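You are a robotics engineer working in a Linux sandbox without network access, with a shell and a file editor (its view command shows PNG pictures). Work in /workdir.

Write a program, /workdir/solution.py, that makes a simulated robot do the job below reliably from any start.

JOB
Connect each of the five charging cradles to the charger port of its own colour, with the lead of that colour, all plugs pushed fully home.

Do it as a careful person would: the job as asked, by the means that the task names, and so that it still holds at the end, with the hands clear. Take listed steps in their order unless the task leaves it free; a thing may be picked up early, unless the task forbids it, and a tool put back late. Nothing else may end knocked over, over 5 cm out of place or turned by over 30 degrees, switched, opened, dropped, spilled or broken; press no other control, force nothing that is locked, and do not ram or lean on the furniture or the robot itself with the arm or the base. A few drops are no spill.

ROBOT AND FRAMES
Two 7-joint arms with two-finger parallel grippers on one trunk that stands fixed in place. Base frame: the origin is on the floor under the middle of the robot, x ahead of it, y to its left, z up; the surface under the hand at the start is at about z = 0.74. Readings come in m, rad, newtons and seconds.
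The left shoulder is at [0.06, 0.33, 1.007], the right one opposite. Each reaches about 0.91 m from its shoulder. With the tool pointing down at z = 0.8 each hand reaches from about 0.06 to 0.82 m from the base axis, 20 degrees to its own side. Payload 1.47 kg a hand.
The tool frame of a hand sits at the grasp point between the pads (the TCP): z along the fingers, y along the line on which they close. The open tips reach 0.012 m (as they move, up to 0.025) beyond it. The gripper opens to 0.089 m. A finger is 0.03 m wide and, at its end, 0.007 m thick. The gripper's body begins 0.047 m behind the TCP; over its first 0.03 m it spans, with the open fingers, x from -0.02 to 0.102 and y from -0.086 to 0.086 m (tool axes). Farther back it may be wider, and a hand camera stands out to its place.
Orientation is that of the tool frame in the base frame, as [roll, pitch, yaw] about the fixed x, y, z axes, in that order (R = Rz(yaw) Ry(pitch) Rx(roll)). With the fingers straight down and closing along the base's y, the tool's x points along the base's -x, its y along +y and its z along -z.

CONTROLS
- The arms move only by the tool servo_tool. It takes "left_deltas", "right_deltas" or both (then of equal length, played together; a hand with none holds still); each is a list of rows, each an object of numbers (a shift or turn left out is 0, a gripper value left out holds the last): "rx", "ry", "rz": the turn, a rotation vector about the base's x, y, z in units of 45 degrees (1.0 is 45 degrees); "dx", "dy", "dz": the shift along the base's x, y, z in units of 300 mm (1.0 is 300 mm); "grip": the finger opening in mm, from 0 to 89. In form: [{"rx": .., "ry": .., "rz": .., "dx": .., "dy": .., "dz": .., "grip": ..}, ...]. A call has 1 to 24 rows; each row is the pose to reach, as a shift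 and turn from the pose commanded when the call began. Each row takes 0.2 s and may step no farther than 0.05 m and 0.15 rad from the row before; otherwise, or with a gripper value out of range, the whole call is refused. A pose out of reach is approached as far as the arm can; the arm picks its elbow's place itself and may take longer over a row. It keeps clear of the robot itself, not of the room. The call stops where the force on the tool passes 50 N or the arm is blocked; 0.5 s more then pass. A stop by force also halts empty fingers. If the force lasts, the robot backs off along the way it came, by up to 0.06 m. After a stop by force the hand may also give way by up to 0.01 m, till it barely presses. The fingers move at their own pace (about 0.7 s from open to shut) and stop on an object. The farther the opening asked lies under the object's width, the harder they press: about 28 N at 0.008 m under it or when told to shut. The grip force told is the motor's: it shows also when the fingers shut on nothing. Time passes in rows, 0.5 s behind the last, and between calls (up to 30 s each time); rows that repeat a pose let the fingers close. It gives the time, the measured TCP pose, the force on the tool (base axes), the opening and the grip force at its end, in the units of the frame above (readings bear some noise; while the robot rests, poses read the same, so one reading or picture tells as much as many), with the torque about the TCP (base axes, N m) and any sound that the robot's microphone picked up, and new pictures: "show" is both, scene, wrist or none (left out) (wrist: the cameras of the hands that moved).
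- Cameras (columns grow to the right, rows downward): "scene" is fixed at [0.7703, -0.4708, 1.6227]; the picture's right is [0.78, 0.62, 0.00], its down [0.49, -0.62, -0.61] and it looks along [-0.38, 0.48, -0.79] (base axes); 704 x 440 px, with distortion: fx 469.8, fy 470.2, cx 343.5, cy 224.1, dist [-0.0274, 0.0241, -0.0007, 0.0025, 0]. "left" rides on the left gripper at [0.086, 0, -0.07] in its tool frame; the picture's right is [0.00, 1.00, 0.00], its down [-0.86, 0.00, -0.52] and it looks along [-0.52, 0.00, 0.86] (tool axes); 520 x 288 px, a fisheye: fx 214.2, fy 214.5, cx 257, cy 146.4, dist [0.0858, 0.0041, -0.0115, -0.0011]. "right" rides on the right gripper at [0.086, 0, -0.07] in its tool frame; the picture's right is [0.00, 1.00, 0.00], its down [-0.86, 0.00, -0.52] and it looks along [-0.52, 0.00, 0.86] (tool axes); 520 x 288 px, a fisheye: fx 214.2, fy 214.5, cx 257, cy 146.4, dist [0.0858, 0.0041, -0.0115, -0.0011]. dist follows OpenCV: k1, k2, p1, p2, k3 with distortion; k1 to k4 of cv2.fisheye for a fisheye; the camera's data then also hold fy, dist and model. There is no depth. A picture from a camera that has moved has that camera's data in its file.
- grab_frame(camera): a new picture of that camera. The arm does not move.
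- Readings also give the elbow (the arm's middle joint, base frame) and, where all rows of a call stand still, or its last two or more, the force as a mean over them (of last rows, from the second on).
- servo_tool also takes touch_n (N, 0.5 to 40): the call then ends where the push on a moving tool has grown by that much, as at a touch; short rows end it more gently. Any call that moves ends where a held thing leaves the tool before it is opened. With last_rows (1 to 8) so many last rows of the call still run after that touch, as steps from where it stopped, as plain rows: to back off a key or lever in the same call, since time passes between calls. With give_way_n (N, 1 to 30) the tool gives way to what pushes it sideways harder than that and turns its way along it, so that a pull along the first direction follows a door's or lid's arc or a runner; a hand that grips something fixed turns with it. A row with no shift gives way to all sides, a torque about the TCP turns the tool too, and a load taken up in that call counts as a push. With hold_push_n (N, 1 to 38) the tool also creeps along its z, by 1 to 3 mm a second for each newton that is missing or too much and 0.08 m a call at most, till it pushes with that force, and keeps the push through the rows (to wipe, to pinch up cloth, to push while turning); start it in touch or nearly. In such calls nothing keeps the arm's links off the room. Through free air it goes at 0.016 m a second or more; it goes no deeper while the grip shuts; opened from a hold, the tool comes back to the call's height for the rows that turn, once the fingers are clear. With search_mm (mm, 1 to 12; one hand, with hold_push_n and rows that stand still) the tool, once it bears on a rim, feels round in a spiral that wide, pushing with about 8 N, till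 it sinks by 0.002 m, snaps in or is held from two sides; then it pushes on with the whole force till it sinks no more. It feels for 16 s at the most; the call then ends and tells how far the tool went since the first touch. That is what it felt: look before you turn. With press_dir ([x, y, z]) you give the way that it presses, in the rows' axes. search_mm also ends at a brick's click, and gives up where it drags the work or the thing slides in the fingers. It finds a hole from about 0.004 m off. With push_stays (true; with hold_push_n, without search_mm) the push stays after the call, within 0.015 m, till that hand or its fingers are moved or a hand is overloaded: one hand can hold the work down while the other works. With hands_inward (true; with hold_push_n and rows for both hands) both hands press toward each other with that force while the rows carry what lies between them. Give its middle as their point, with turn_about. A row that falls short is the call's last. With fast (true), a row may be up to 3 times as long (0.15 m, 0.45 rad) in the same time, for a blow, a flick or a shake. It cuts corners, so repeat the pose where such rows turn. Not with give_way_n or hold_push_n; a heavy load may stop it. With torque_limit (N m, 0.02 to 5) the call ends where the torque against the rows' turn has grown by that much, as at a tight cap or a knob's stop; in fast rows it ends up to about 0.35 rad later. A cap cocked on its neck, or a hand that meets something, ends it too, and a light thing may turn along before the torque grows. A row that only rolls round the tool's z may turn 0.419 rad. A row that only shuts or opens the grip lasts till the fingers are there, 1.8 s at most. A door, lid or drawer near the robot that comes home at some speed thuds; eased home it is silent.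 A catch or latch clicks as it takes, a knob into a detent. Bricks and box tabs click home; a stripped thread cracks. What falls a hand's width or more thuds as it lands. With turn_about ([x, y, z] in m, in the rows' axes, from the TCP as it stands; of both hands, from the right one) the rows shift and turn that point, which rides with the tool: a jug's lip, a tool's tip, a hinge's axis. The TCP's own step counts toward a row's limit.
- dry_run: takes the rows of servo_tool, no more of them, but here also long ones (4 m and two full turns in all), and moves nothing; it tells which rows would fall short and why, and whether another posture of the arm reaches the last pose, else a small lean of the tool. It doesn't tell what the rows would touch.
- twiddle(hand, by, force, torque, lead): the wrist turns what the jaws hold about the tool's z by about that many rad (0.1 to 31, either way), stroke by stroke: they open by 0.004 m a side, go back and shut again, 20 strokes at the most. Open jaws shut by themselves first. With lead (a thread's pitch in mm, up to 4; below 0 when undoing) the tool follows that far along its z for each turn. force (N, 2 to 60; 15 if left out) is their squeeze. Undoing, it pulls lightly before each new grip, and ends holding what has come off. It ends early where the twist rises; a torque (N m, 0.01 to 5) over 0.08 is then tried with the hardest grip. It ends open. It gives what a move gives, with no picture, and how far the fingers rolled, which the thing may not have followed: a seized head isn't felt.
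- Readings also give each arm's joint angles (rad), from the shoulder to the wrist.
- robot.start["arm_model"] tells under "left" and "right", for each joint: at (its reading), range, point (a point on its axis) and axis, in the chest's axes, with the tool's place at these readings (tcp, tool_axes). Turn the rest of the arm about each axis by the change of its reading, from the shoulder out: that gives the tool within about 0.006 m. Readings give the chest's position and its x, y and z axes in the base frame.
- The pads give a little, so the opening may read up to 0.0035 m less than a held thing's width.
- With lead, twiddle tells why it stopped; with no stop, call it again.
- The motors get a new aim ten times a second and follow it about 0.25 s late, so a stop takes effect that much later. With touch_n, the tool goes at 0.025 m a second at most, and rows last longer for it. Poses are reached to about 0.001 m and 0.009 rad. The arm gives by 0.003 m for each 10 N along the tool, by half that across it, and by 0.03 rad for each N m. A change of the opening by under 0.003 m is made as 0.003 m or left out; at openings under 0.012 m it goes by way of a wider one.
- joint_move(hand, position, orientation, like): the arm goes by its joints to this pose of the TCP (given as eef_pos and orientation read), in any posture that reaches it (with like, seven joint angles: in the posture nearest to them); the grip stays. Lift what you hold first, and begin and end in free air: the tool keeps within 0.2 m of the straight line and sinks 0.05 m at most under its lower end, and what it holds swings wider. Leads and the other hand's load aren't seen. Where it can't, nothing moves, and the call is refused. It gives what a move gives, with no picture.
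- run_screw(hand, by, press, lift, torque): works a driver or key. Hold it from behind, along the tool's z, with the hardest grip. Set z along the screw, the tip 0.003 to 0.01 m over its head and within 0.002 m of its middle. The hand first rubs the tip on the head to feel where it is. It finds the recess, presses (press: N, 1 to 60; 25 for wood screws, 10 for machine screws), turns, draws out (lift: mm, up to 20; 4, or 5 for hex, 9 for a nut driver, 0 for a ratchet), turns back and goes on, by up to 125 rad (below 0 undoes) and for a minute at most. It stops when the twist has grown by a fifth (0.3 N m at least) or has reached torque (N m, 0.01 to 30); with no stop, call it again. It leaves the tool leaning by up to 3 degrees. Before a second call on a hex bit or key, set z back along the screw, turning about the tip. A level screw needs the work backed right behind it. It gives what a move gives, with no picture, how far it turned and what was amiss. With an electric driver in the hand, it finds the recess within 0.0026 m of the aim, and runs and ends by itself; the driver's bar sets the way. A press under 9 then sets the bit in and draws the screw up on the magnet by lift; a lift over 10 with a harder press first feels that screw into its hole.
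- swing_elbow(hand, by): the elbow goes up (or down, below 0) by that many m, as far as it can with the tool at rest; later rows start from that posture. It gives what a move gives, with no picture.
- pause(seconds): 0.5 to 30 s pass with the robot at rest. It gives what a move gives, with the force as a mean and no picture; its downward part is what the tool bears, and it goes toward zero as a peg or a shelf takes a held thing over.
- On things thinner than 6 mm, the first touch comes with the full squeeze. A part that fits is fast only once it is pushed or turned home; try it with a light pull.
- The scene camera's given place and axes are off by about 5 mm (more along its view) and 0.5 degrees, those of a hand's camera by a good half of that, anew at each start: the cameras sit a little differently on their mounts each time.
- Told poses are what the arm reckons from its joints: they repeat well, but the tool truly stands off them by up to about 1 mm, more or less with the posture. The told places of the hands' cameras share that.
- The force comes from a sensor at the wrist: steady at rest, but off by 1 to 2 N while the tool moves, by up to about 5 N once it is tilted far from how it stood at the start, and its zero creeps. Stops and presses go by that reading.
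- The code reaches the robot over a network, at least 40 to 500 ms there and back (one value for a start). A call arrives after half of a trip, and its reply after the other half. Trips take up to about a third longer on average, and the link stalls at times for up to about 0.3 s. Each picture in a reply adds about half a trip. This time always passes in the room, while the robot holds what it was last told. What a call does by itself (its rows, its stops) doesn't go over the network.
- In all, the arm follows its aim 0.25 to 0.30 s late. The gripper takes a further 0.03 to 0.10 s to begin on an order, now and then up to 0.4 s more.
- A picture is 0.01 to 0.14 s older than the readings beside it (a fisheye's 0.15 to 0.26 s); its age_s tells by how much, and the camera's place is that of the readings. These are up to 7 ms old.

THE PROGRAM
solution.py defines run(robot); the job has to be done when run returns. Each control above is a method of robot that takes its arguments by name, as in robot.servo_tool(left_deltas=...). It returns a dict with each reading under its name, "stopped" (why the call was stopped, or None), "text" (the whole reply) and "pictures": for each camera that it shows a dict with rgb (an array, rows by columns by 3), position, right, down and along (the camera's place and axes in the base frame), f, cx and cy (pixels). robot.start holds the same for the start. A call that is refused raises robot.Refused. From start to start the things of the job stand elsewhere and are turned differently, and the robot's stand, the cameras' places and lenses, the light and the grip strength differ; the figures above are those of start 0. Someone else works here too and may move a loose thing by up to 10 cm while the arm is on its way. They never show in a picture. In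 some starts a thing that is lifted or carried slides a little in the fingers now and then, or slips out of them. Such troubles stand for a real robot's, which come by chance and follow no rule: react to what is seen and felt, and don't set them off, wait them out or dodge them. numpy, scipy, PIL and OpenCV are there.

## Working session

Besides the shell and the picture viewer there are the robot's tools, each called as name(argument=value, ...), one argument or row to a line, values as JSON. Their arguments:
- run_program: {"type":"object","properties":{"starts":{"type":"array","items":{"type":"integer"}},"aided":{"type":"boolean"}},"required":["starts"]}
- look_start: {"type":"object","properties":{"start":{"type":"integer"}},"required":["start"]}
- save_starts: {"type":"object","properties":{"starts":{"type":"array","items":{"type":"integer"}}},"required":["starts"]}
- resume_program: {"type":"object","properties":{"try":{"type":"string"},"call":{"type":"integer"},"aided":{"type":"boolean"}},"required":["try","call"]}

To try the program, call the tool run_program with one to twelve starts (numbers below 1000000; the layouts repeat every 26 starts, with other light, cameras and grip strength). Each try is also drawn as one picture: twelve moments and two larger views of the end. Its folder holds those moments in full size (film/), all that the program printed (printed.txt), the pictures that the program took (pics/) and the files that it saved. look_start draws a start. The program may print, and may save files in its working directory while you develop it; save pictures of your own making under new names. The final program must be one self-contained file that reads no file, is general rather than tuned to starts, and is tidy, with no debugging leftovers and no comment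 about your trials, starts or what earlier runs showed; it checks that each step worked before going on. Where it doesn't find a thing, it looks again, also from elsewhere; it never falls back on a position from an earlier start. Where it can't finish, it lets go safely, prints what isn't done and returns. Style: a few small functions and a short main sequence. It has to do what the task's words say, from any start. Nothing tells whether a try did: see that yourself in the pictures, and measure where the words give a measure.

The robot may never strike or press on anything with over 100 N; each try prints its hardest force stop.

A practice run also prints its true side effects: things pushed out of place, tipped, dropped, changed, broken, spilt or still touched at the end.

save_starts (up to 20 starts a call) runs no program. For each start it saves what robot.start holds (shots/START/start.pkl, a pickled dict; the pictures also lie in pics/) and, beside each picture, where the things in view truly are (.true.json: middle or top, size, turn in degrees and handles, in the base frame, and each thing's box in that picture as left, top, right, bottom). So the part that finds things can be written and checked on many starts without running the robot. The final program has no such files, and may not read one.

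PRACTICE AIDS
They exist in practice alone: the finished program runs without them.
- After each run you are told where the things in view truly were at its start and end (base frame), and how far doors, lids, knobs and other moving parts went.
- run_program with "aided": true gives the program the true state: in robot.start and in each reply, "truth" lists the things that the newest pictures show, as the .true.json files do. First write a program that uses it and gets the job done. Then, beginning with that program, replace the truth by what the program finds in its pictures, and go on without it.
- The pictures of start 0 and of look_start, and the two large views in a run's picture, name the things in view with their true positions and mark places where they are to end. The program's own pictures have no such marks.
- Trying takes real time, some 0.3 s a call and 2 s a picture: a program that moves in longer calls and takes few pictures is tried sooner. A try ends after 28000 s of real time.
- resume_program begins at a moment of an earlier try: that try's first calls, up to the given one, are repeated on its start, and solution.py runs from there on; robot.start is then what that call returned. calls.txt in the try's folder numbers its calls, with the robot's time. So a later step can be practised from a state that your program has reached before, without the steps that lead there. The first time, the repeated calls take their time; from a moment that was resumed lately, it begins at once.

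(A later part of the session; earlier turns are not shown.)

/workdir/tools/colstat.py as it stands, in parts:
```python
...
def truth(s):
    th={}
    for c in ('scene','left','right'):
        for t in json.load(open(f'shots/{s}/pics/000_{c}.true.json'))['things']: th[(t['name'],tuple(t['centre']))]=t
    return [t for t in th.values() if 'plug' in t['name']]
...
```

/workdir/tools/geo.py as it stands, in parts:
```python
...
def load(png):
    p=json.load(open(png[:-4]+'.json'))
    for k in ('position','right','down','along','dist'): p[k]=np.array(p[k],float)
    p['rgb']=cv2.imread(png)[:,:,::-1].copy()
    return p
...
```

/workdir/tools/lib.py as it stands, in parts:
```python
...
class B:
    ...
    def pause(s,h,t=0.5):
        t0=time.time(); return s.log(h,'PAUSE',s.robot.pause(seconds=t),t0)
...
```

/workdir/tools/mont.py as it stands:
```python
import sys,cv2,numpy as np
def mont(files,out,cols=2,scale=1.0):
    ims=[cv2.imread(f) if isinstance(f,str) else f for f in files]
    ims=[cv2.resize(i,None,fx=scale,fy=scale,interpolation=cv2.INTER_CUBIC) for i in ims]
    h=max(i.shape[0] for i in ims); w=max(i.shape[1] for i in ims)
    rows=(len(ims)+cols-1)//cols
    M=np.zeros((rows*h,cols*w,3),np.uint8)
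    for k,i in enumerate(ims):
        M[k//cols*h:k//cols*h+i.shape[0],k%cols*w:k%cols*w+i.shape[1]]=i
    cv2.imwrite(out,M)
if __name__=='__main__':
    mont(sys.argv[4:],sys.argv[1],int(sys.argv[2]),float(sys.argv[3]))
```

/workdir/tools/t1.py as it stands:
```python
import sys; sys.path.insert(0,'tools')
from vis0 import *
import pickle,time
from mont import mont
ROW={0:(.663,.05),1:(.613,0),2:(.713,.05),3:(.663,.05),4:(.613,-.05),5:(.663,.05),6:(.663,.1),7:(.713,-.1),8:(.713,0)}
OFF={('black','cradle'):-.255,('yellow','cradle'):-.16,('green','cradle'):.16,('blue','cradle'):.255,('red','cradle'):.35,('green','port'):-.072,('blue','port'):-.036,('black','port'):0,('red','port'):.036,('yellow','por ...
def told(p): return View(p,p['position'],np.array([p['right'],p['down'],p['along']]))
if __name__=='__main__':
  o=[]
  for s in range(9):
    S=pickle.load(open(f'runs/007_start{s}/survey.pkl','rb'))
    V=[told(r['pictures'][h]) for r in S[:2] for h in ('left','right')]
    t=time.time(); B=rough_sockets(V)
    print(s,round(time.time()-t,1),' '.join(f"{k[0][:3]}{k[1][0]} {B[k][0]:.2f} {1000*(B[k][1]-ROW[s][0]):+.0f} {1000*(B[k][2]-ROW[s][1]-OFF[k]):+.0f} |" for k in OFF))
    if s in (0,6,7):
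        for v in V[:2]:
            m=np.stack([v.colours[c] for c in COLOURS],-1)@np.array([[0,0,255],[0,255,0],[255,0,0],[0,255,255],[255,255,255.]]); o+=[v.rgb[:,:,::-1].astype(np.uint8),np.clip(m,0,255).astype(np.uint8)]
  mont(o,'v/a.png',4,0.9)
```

```bash
cd /workdir; cat > main.py <<'E'
"""Connects each charging cradle to the charger port of its colour with the lead of that colour.

Lengths are in metres, angles in radians, forces in newtons.  A plug's place is the middle of the
front face of its body, and its yaw is the way its barrel points.
"""
import itertools
from collections import namedtuple

import cv2
import numpy as np
from scipy.optimize import least_squares
from scipy.spatial.transform import Rotation

TABLE = 0.74
UP = np.array([0.0, 0.0, 1.0])
COLOURS = ("red", "green", "blue", "yellow", "black")
CHROMA = np.array([[1.05, 0.3], [-1.15, -0.3], [-0.8, 1.1], [-0.05, -1.1]])  # log R/G, log B/G over the table's

PLUG_WIDTH, BODY, BARREL, RELIEF, CORD = 0.012, 0.024, 0.010, 0.012, 0.42
PLUG_Z, SOCKET_Z = TABLE + PLUG_WIDTH / 2, TABLE + 0.036
FINGER_TIP, FINGER_HALF = 0.025, 0.015
PROTRUSION = 0.003  # of a held plug's body beyond the fingers
OPENING = 0.024
HOVER = 0.05
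TILTS = np.radians([0, 6, 12, 17])
ARM_STIFFNESS = 2300.0

Plug = namedtuple("Plug", "place yaw quality")
Grasp = namedtuple("Grasp", "arm place yaw tilt width")


# ---------------------------------------------------------------- geometry

def heading(yaw):
    return np.array([np.cos(yaw), np.sin(yaw), 0.0])


def about_z(yaw):
    return Rotation.from_euler("z", yaw).as_matrix()


def wrap(angle):
    return (angle + np.pi) % (2 * np.pi) - np.pi


def tool_rotation(yaw, tilt):
    """Fingers down and leaning by tilt towards yaw, with the camera behind them."""
    return Rotation.from_euler("yz", [-tilt, yaw]).as_matrix() @ np.diag([-1.0, 1.0, -1.0])


def tool_place(plug_place, yaw, tilt, lift=0.0012):
    """Where the TCP stands to hold a plug, its fingertips lift above the plug's underside."""
    ahead = PROTRUSION + FINGER_HALF * np.cos(tilt) + FINGER_TIP * np.sin(tilt)
    above = lift + FINGER_TIP * np.cos(tilt) + FINGER_HALF * np.sin(tilt) - PLUG_WIDTH / 2
    return plug_place - ahead * heading(yaw) + above * UP


def grid(x, y, z):
    return np.stack(np.broadcast_arrays(x, y, z), -1)


def box(xs, ys, zs):
    return np.array(list(itertools.product(xs, ys, zs)))


def cone(x0, r0, x1, r1):
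    angles = np.arange(8) * np.pi / 4
    return np.vstack([grid(x, r * np.cos(angles), r * np.sin(angles)) for x, r in ((x0, r0), (x1, r1))])


PLUG_PARTS = (box((-BODY, 0), (-0.006, 0.006), (-0.006, 0.006)),
              cone(-BODY, 0.004, -BODY - RELIEF, 0.0027),
              cone(-BODY - RELIEF, 0.0019, -BODY - RELIEF - 0.008, 0.0019))


def plug_parts(place, yaw):
    turn = about_z(yaw)
    return [place + part @ turn.T for part in PLUG_PARTS]


def finger_parts(width):
    """The outline of both fingertips as convex parts, in the tool frame."""
    tip, half = (0.0209, width / 2) if width < 0.05 else (0.0088, width / 2 - 0.0006)
    layers = ((0.014, 0, 0.0013, -0.0007), (0.0163, 0.0013, 0.0067, 0), (0.0085, 0.0013, 0.0135, 0.009))
    return [box((-x, x), (side * (half + inner), side * (half + outer)), (tip - short, -0.03))
            for side in (1, -1) for x, inner, outer, short in layers]


# ---------------------------------------------------------------- pictures

class Lens:
    """A fisheye: where points of its own frame show, and the ray of each pixel."""

    def __init__(self, picture):
        self.focal, self.centre = np.array([picture["f"], picture["fy"]]), np.array([picture["cx"], picture["cy"]])
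        self.bend = [*picture["dist"][::-1], 1]
        rows, columns = picture["rgb"].shape[:2]
        flat = (np.stack(np.meshgrid(np.arange(columns), np.arange(rows)), -1) - self.centre) / self.focal
        radius = np.linalg.norm(flat, axis=2, keepdims=True) + 1e-9
        angles = np.linspace(0, 1.25, 500)
        angle = np.interp(radius, angles * np.polyval(self.bend, angles ** 2), angles)
        self.rays = np.concatenate([flat / radius * np.sin(angle), np.cos(angle)], 2)
        self.lit = angle[..., 0] < 1.08

    def project(self, points):
        radius = np.linalg.norm(points[..., :2], axis=-1, keepdims=True) + 1e-12
        angle = np.arctan2(radius, points[..., 2:])
        bent = angle * np.polyval(self.bend, np.minimum(angle, 1.25) ** 2)
        return self.centre + self.focal * points[..., :2] * bent / radius

    def depth_inside(self, parts, rays):
        """By how many pixels each ray lies within the outline of these convex parts."""
        depths = []
        for part in parts:
            hull = part[cv2.convexHull(np.float32(1000 * part[:, :2] / part[:, 2:]), returnPoints=False)[:, 0]]
            normals = np.cross(hull, np.roll(hull, -1, 0))
            depths.append((rays @ (normals / np.linalg.norm(normals, axis=1, keepdims=True)).T).min(-1))
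        return np.max(depths, 0) * self.focal[0]


def soft(depth, blur):
    return 0.5 + 0.5 * np.tanh(depth / blur)


def colour_maps(rgb, wood):
    """For each lead colour, how much of it (0 to 1) each pixel shows, judged against the table."""
    def chroma_of(image):
        log = np.log((image + 4) / (wood + 4))
        return log[..., [0, 2]] - log[..., 1:2]

    chroma, lengths = chroma_of(rgb), np.linalg.norm(CHROMA, axis=1)
    share = chroma @ CHROMA.T / lengths ** 2
    aligned = share * lengths > 0.85 * np.linalg.norm(chroma, axis=2, keepdims=True)
    maps = np.clip((share - [0.2, 0.2, 0.5, 0.25]) / [0.45, 0.45, 0.25, 0.45], 0, 1) * aligned
    greyness = 2 - np.linalg.norm(chroma_of(cv2.GaussianBlur(rgb, (0, 0), 0.8)) - [-0.18, 0.35], axis=2) / 0.28
    black = np.clip((0.58 - rgb.max(2) / wood.max()) / 0.22, 0, 1) * np.clip(greyness, 0, 1)
    return dict(zip(COLOURS, np.float32([*np.moveaxis(maps, 2, 0), black])))


class View:
    """A hand camera's picture, placed in the base frame."""

    def __init__(self, arm, rgb):
        self.lens, self.rgb = arm.lens, np.float32(rgb)
        self.position = arm.position + arm.rotation @ arm.camera_place
        self.axes = arm.camera_axes @ arm.rotation.T
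        self.clear = np.float32(self.lens.lit & ~arm.finger_mask())
        table = grid(np.arange(0.36, 0.66, 0.003)[:, None], np.arange(-0.55, 0.55, 0.003), TABLE)
        wood = np.median(self.sample(self.rgb, table)[self.sample(self.clear, table) > 0.99], axis=0)
        self.colours = {name: found * self.clear for name, found in colour_maps(self.rgb, wood).items()}

    def local(self, points):
        return (points - self.position) @ self.axes.T

    def project(self, points):
        return self.lens.project(self.local(points))

    def sample(self, image, points):
        return cv2.remap(image, np.float32(self.project(points)), None, cv2.INTER_LINEAR)

    def depth_inside(self, parts, rays):
        return self.lens.depth_inside([self.local(part) for part in parts], rays)

    def pixel_size(self, point):
        return np.linalg.norm(point - self.position) / self.lens.focal[0]

    def window(self, point, radius):
        """A mask of the pixels round a point."""
        towards = self.local(point)
        distance = np.linalg.norm(towards)
        return (self.lens.rays @ towards > distance * np.cos(radius / distance)) & (self.clear > 0)


# ---------------------------------------------------------------- arms

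class Arm:
    def __init__(self, robot, name):
        self.robot, self.name, self.side = robot, name, 1 if name == "left" else -1
        self.shoulder = np.array([0.06, 0.33 * self.side, 1.007])
        self.yaw = 0.0
        self.read(robot.start)
        picture = robot.start["pictures"][name]
        self.lens = Lens(picture)
        self.camera_place = (picture["position"] - self.position) @ self.rotation
        self.camera_axes = np.array([picture[axis] for axis in ("right", "down", "along")]) @ self.rotation
        self.sockets = {}

    def read(self, reply):
        self.position = np.array(reply[f"{self.name}_eef_pos"])
        self.rotation = Rotation.from_euler("xyz", reply[f"{self.name}_orientation"]).as_matrix()
        self.force, self.width = np.array(reply[f"{self.name}_force"]), reply[f"{self.name}_width"]
        self.yaw += wrap(np.arctan2(-self.rotation[0, 1], self.rotation[1, 1]) - self.yaw)
        self.tilt = np.arcsin(-self.rotation[2, 0])
        self.stopped, self.snapped = bool(reply["stopped"]), "snap" in reply["text"]

    def servo(self, steps, grip=None, **options):
        """Plays (shift, turn) steps, each counted from the pose now commanded."""
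        rows = [dict(zip(("dx", "dy", "dz", "rx", "ry", "rz"), map(float, [*shift / 0.3, *turn / (np.pi / 4)])))
                for shift, turn in steps]
        if grip is not None:
            rows[0]["grip"] = float(1000 * grip)
        self.read(self.robot.servo_tool(**{f"{self.name}_deltas": rows}, **options))

    def shift(self, by, pace=0.02, rest=0, **options):
        count = int(np.clip(np.ceil(np.linalg.norm(by) / pace), 1, 24 - rest))
        self.servo([(by * min(i + 1, count) / count, np.zeros(3)) for i in range(count + rest)], **options)

    def grip(self, width):
        self.shift(np.zeros(3), grip=width)

    def go(self, place, yaw=None, tilt=None, pace=0.04, rest=0, **options):
        """Goes straight to a pose and tells whether it got there."""
        goal = np.array([*place, self.yaw if yaw is None else yaw, self.tilt if tilt is None else tilt])
        for _ in range(8):
            now = np.array([*self.position, self.yaw, self.tilt])
            way = goal - now
            count = int(max(np.linalg.norm(way[:3]) / pace, np.linalg.norm(way[3:]) / min(0.13, 5 * pace))) + 1
            poses = [now + way * min(i + 1, count) / count for i in range(min(count, 18) + rest * (count <= 18))]
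            self.servo([(pose[:3] - now[:3], Rotation.from_matrix(tool_rotation(*pose[3:]) @ self.rotation.T).as_rotvec())
                        for pose in poses], **options)
            if self.stopped or count <= 18:
                break
        return not self.stopped and np.linalg.norm(self.position - place) < 0.005 and abs(self.yaw - goal[3]) < 0.06

    def settle_at(self, place, yaw, tilt):
        for _ in range(3):
            self.go(place, yaw, tilt, pace=0.01, rest=2)
            if self.stopped or np.abs(self.position - place).max() < 0.0005:
                break

    def photograph(self):
        self.read(self.robot.pause(seconds=0.6))
        return self.robot.grab_frame(camera=self.name)["pictures"][self.name]["rgb"]

    def look(self):
        return View(self, self.photograph())

    def finger_mask(self):
        half = self.width / 2
        tip = np.interp(self.width, [0.03, 0.06, 0.089], [0.0235, 0.019, 0.011])
        parts = [part for side in (1, -1) for part in (
            box((-0.017, 0.0175), (side * (half - 0.0007), side * (half + 0.008)), (tip, -0.03)),
            box((-0.01, 0.01), (side * half, side * (half + 0.015)), (tip - 0.008, -0.03)),
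            np.vstack([box((-0.02, 0.02), (side * half, side * (half + 0.022)), (tip - 0.04,)),
                       box((-0.02, 0.02), (side * half, side * (half + 0.06)), (tip - 0.06,))]),
            box((-0.04, 0.03), (0, side * 0.09), (-0.04, -0.05)))]
        return self.lens.depth_inside([(part - self.camera_place) @ self.camera_axes.T for part in parts], self.lens.rays) > 0

    def calibrate(self, shots):
        """Corrects the camera's mount till the fingers show where they are; shots are (width, brightness)."""
        def outline(change, width, rays):
            axes = Rotation.from_rotvec(change[3:] / 100).as_matrix() @ self.camera_axes
            place = self.camera_place + change[:3] / 1000
            return self.lens.depth_inside([(part - place) @ axes.T for part in finger_parts(width)], rays)

        def misfit(change, blur):
            errors = [soft(outline(change, width, rays), blur) - dark for width, rays, dark in samples]
            return np.concatenate([*errors, change[:3] * 0.25, change[3:] * 4])

        samples, change = [], np.zeros(6)
        for width, brightness in shots:
            depth = outline(change, width, self.lens.rays)
            tips = np.arange(len(depth))[:, None] < np.nonzero(depth > 0)[0].min() + 42
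            finger = np.median(brightness[tips & (depth > 5)])
            behind = np.maximum(cv2.dilate(cv2.blur(brightness, (3, 3)), np.ones((5, 5))), 2.2 * finger)
            dark = np.clip(1.6 * (behind - brightness) / (behind - finger) - 0.3, 0, 1)
            near = tips & (abs(depth) < 12)
            samples.append((width, self.lens.rays[near], dark[near]))
        for blur in (4, 2, 0.8):
            change = least_squares(misfit, change, args=(blur,), loss="cauchy", f_scale=0.3, max_nfev=15).x
        self.camera_place = self.camera_place + change[:3] / 1000
        self.camera_axes = Rotation.from_rotvec(change[3:] / 100).as_matrix() @ self.camera_axes

    def wrist_yaw(self, place, yaw):
        """The same yaw, counted the way round that the wrist can turn."""
        way = place - self.shoulder
        first = np.arctan2(way[1], way[0]) - self.side * np.radians(30)
        return first + self.side * ((self.side * (yaw - first)) % (2 * np.pi))

    def reaches(self, place, yaw, tilt):
        along = tool_rotation(yaw, tilt)[:, 2]
        wrist = place - 0.247 * along - self.shoulder
        stretch = np.hypot(wrist @ along, np.linalg.norm(np.cross(wrist, along)) - 0.076)
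        return 0.2 < stretch < 0.615 and abs(self.wrist_yaw(place, yaw) - yaw) < 0.01 and abs(yaw) < 3.3


# ---------------------------------------------------------------- finding the sockets

def face_template(half_width, low, high, zs, framed):
    ys = abs(np.arange(-20, 21) * 0.002)
    inside = (ys < half_width) & (zs > low) & (zs < high)
    around = (ys < half_width + 0.006) & (zs > low - 0.008) & (zs < high + 0.006 * framed) & ~inside
    return np.float32(inside / inside.sum() - around / around.sum())


def find_faces(views):
    """Rough places of the coloured cradle fronts and port labels: {(colour, kind): (score, point)}."""
    ys, zs = np.arange(-0.65, 0.65, 0.002), np.arange(-0.007, 0.075, 0.002)[:, None]
    templates = {"cradle": face_template(0.029, 0, 0.062, zs, False), "port": face_template(0.016, 0.019, 0.066, zs, True)}
    best = {}
    for x in np.arange(0.5, 0.85, 0.004):
        plane = grid(x, ys, TABLE + zs)
        pixels = [np.float32(view.project(plane)) for view in views]
        weights = [cv2.remap(view.clear, at, None, cv2.INTER_LINEAR) / (0.01 + (ys - view.position[1]) ** 2) ** 2
                   for view, at in zip(views, pixels)]
        for colour in COLOURS:
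            shown = sum(cv2.remap(view.colours[colour], at, None, cv2.INTER_LINEAR) * weight
                        for view, at, weight in zip(views, pixels, weights)) / (sum(weights) + 1e-6)
            for kind, template in templates.items():
                scores = cv2.matchTemplate(np.float32(shown), template, cv2.TM_CCORR)[0]
                if scores.max() > best.get((colour, kind), (0.3,))[0]:
                    best[colour, kind] = scores.max(), np.array([x, ys[scores.argmax() + 20], SOCKET_Z])
    return {socket: point for socket, (_, point) in best.items()}


def find_hole(view, colour, guess):
    """The middle of a socket's hole near the guess, or None."""
    offsets = np.arange(-80, 81) * 0.0002
    face = view.sample(view.rgb.max(2), guess + grid(0, offsets, offsets[:, None]))
    radius = np.hypot(offsets[45:-45], offsets[45:-45, None])
    template = (radius > 0.003) & (radius < 0.0039) if colour == "black" else radius > 0.0032
    template = cv2.GaussianBlur(np.float32(template), (0, 0), 0.6 * view.pixel_size(guess) / 0.0002)
    _, score, _, (column, row) = cv2.minMaxLoc(cv2.matchTemplate(face, template, cv2.TM_CCOEFF_NORMED))
    ray = guess + [0, offsets[column + 35], offsets[row + 35]] - view.position
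    log("hole", colour, round(score, 2))
    return view.position + ray * (SOCKET_Z - view.position[2]) / ray[2] if score > 0.4 else None


def onto_line(sockets):
    """The sockets moved onto the straight line that they form, and the yaw that points into them."""
    points = np.array(list(sockets.values()))
    line = least_squares(lambda k: np.polyval(k, points[:, 1]) - points[:, 0], [0, np.median(points[:, 0])],
                         loss="soft_l1", f_scale=0.001).x
    return {name: np.array([np.polyval(line, y), y, z]) for name, (_, y, z) in sockets.items()}, -np.arctan(line[0])


# ---------------------------------------------------------------- finding the plugs

def fit_plug(view, colour, middle):
    """The plug that best explains the colour round a point of the table."""
    window = view.window(middle, 0.04)
    rays, shown = view.lens.rays[window], view.colours[colour][window]
    seen = 1 - np.max([view.colours[other][window] for other in COLOURS if other not in (colour, "black")], 0)

    def place_of(state):
        return middle + [state[0] / 1000, state[1] / 1000, 0] + 0.013 * heading(state[2] / 10)

    def depth(state):
        return view.depth_inside(plug_parts(place_of(state), state[2] / 10), rays)

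    def misfit(state, blur):
        return (soft(depth(state), blur) - shown) * seen

    starts = [np.array([0, 0, 10 * yaw]) for yaw in np.arange(-np.pi, np.pi, np.pi / 12)]
    costs = np.array([np.sum(misfit(state, 1.5) ** 2) for state in starts])
    dips = [i for i in np.argsort(costs) if costs[i] <= min(costs[i - 1], costs[(i + 1) % len(costs)])]
    fits = [least_squares(misfit, starts[i], args=(1.0,), max_nfev=15, ftol=1e-4) for i in dips[:3]]
    state = min(fits, key=lambda fit: fit.cost).x
    inside = depth(state)
    body, rim = inside > 0, (inside < -1) & (inside > -1 - 0.003 / view.pixel_size(middle))
    area = 0.6 * BODY * PLUG_WIDTH / view.pixel_size(middle) ** 2
    quality = shown[body].sum() / max(seen[body].sum(), area) - shown[rim].sum() / max(rim.sum(), 1)
    return Plug(place_of(state), wrap(state[2] / 10), quality)


def find_plugs(view, colour, xs, ys):
    """Plugs of a colour that lie on the table within these bounds, the surest first."""
    plane = grid(np.arange(*xs, 0.001)[:, None], np.arange(*ys, 0.001), PLUG_Z)
    shown = view.sample(view.colours[colour], plane)
    blobs = cv2.GaussianBlur(shown, (0, 0), 4.5) - 0.6 * cv2.GaussianBlur(shown, (0, 0), 14)
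    peaks = np.argwhere((blobs == cv2.dilate(blobs, np.ones((17, 17)))) & (blobs > 0.33))
    peaks = sorted(map(tuple, peaks), key=lambda at: -blobs[at])[:5]
    plugs = [fit_plug(view, colour, plane[at]) for at in peaks]
    return sorted((plug for plug in plugs if plug.quality > 0.5), key=lambda plug: -plug.quality)


def log(*words):
    pass
E
cat > tools/t3.py <<'E'
import sys; sys.path.insert(0,'tools'); sys.path.insert(0,'.')
from main import *
import pickle,time
from t1 import ROW,OFF
from colstat import truth
from mont import mont
np.set_printoptions(suppress=True,linewidth=200)
class Fake: pass
M=pickle.load(open('tools/mounts.pkl','rb')); E=[]; o=[]
for s in range(9):
    S=pickle.load(open(f'runs/007_start{s}/survey.pkl','rb')); rb=Fake(); rb.start=pickle.load(open(f'shots/{s}/start.pkl','rb'))
    V=[];W=[]
    for h in ('left','right'):
        a=Arm(rb,h); t=time.time(); p0,A0=a.camera_place.copy(),a.camera_axes.copy()
        a.calibrate([(S[ks[0]][h+'_width'],np.float32(np.max([S[k]['pictures'][h]['rgb'].max(2) for k in ks],0))) for ks in ((0,3),(1,2))])
        X=np.array([-0.03,0,0.02]); m=M[s,h]
        e=(a.camera_axes@(X-a.camera_place)-Rotation.from_rotvec(m[3:]/100).as_matrix()@A0@(X-p0-m[:3]/1000))@A0*1000
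        for r in S[:2]: a.read(r); V.append(View(a,r['pictures'][h]['rgb']))
        a.read(rb.start); W.append(View(a,rb.start['pictures'][h]['rgb']))
        a.read(S[3]); W.append(View(a,S[3]['pictures'][h]['rgb']))
        print(s,h,np.round(e,1),round(time.time()-t,1),end=' ')
    B=find_faces(V); B,yaw=onto_line(B)
    print('yaw %.1f'%np.degrees(yaw),' '.join(f"{1000*(B[k][0]-ROW[s][0]):+.0f},{1000*(B[k][1]-ROW[s][1]-OFF[k]):+.0f}" for k in OFF))
    T=truth(s)
    for i,v in enumerate(W):
      out=[]
      for c in COLOURS:
        for p in find_plugs(v,c,(0.36,ROW[s][0]-0.012),(v.position[1]-0.3,v.position[1]+0.3)):
            cen=p.place-0.013*heading(p.yaw); t=min((t for t in T if t['name']==c+' plug'),key=lambda t:np.linalg.norm(cen-t['centre']))
            y=np.radians(t['yaw']+90); e=(cen-t['centre'])@about_z(y)*1000; dy=np.degrees(wrap(p.yaw-y)); E.append((i%2,e[0],e[1],dy,p.quality))
            if abs(e).max()>3 or abs(dy)>8: out.append(f"{c} {np.round(e[:2])} {dy:.0f} q{p.quality:.2f} {np.round(cen[:2],2)}")
      if out: print('     ',i,out)
    if s in (2,6):
        for v in W:
            m=np.stack([v.colours[c] for c in COLOURS],-1)@np.array([[0,0,255],[0,255,0],[255,0,0],[0,255,255],[255,255,255.]]); o+=[(v.rgb[:,:,::-1]*(v.clear[...,None])+(1-v.clear[...,None])*np.minimum(255,v.rgb[:,:,::-1]+[60,0,60])).astype(np.uint8),np.clip(m,0,255).astype(np.uint8)]
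E=np.array(E)
for i in (0,1): e=E[(E[:,0]==i)&(abs(E[:,1:3]).max(1)<6)&(abs(E[:,3])<20)]; print(len(e),e.mean(0).round(2),e.std(0).round(2),e[:,4].min())
mont(o,'v/a.png',4,0.9)
E
time python3 tools/t3.py
```

```text
0 left [ 0.5  0.2 -0.2] 3.2 0 right [-0.1  1.   0.2] 2.6 yaw 0.1 +5,+1 +5,+0 +5,+0 +5,+1 +4,+0 +5,+0 +5,+0 +5,+0 +5,+0 +5,+0
1 left [ 0.6  0.8 -0.2] 2.8 1 right [-0.1 -0.5  0.3] 2.8 yaw 0.4 +5,+1 +4,+2 +2,+0 +1,+1 +0,-2 +3,+2 +3,+2 +3,+0 +3,+0 +2,+0
      2 ['red [5. 1.] 4 q0.72 [0.46 0.01]', 'blue [ 3. -2.] -1 q0.75 [ 0.46 -0.24]', 'blue [ 4. -1.] -2 q0.71 [ 0.47 -0.28]', 'black [ 4. -0.] 1 q0.75 [ 0.46 -0.15]', 'black [ 6. -0.] 1 q0.67 [ 0.46 -0.1 ]']
      3 ['red [4. 0.] 4 q0.79 [0.45 0.01]', 'black [4. 1.] 1 q0.86 [ 0.46 -0.15]', 'black [4. 0.] 1 q0.78 [ 0.46 -0.1 ]']
2 left [-0.5  0.6 -0.3] 2.4 2 right [-0.2 -0.7 -1.7] 2.5 yaw 0.4 +4,-1 +4,-2 +1,+0 +1,+1 +0,+0 +3,+0 +3,+0 +3,+0 +2,+0 +2,+0
      0 ['green [-4.  2.] -1 q0.80 [0.61 0.07]', 'green [-2.  2.] -9 q0.72 [0.6  0.03]', 'black [-6.  0.] 168 q0.53 [ 0.62 -0.08]']
      1 ['red [3. 1.] 0 q0.74 [0.67 0.22]', 'red [-4. -0.] -178 q0.74 [0.67 0.18]', 'green [2. 0.] -9 q0.65 [0.6  0.03]', 'black [-3.  0.] -5 q0.71 [ 0.62 -0.08]', 'black [-3.  1.] -5 q0.69 [ 0.58 -0.11]']
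      2 ['red [-1.  2.] 11 q0.62 [0.67 0.18]', 'red [-3.  1.] -170 q0.59 [0.67 0.18]']
3 left [-0.6 -0.3 -0.5] 3.3 3 right [-1.1  0.   0.6] 2.5 yaw -0.0 +1,+1 +1,+0 +1,+0 +1,+1 +1,+0 +1,+0 +1,+0 +1,+0 +1,+0 +1,+0
      0 ['red [-5.  1.] 175 q0.74 [0.6 0.2]', 'green [0. 1.] -9 q0.74 [0.55 0.03]', 'yellow [-3.  0.] -2 q0.82 [0.49 0.27]']
      1 ['green [ 2. -0.] -9 q0.65 [0.55 0.08]']
4 left [ 0.2  0.7 -0.4] 3.0 4 right [-0.6  0.2 -0.5] 2.6 yaw -0.3 -0,-1 +0,+10 +2,+2 +2,-1 +3,+0 +1,+0 +1,+0 +1,+0 +1,+0 +1,+0
      0 ['yellow [-3.  0.] 3 q0.78 [0.49 0.27]']
5 left [-1.3  0.6 -0. ] 3.0 5 right [-0.3  0.5 -0.5] 2.6 yaw -0.0 +1,+1 +1,+0 +1,-2 +1,-1 +1,-2 +1,+0 +1,+0 +1,-2 +1,-2 +1,-2
      0 ['yellow [-4. -1.] -4 q0.79 [0.57 0.36]']
      1 ['black [1. 0.] -14 q0.63 [ 0.6  -0.12]']
      2 ['green [-3.  0.] -172 q0.78 [0.61 0.12]', 'black [-2. -0.] 166 q0.58 [ 0.61 -0.17]', 'black [-4.  1.] 166 q0.50 [ 0.59 -0.13]']
6 left [0.9 0.2 0.1] 3.1 6 right [-1.2 -0.2  0.8] 2.5 yaw -0.6 -1,-1 -0,-4 +3,+2 +4,+1 +5,+2 +1,+0 +1,+0 +1,+0 +2,+0 +2,+0
      1 ['yellow [2. 2.] 11 q0.76 [0.48 0.38]']
      2 ['blue [4. 2.] 4 q0.67 [ 0.66 -0.25]']
7 left [0.6 0.2 0.5] 2.7 7 right [-1.1  0.4  0.3] 2.7 yaw -0.8 -6,+1 -5,-2 +0,+2 +1,-1 +3,+0 -3,+0 -3,-2 -2,-2 -2,-2 -1,+0
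      1 ['yellow [3. 0.] -4 q0.69 [0.51 0.2 ]', 'yellow [3. 0.] -4 q0.67 [0.51 0.15]', 'black [ 24. 395.] 93 q0.55 [0.71 0.16]']
      2 ['red [-5. -1.] 9 q0.62 [0.65 0.05]', 'red [-5. -1.] 9 q0.61 [0.65 0.05]', 'red [-6. -1.] -172 q0.58 [0.63 0.  ]', 'green [-3. -2.] 3 q0.58 [ 0.63 -0.14]', 'black [-6. -1.] -179 q0.55 [ 0.62 -0.28]']
      3 ['red [-2. -1.] -179 q0.66 [0.65 0.05]', 'yellow [ 1. -3.] -4 q0.74 [0.51 0.15]']
8 left [-1.1  0.5 -0.7] 2.8 8 right [0.5 0.7 0.5] 3.0 yaw 0.4 +5,-1 +4,+0 +2,+0 +1,+1 +1,+0 +4,+0 +3,+0 +3,+0 +3,+0 +3,+0
      0 ['red [-5. -2.] -1 q0.79 [0.58 0.12]', 'red [-5. -2.] 1 q0.75 [0.59 0.17]', 'green [-5. -2.] -1 q0.76 [0.61 0.01]', 'green [-4. -2.] -1 q0.73 [0.62 0.06]', 'yellow [-5.  0.] 2 q0.77 [0.51 0.3 ]', 'yellow [-6.  0.] 2 q0.76 [0.54 0.26]', 'black [-3.  2.] -5 q0.58 [ 0.59 -0.09]']
      2 ['red [1. 2.] 13 q0.71 [0.59 0.12]']
      3 ['red [4. 1.] 13 q0.65 [0.59 0.12]']
114 [ 0.   -0.61 -0.    0.61  0.73] [0.   2.14 1.16 3.59 0.08] 0.559574085914967
128 [ 1.   -0.13  0.26  0.48  0.79] [0.   1.73 0.92 3.42 0.07] 0.5024482818040509
real	1m33.746s
user	2m9.001s
sys	0m0.525s
```

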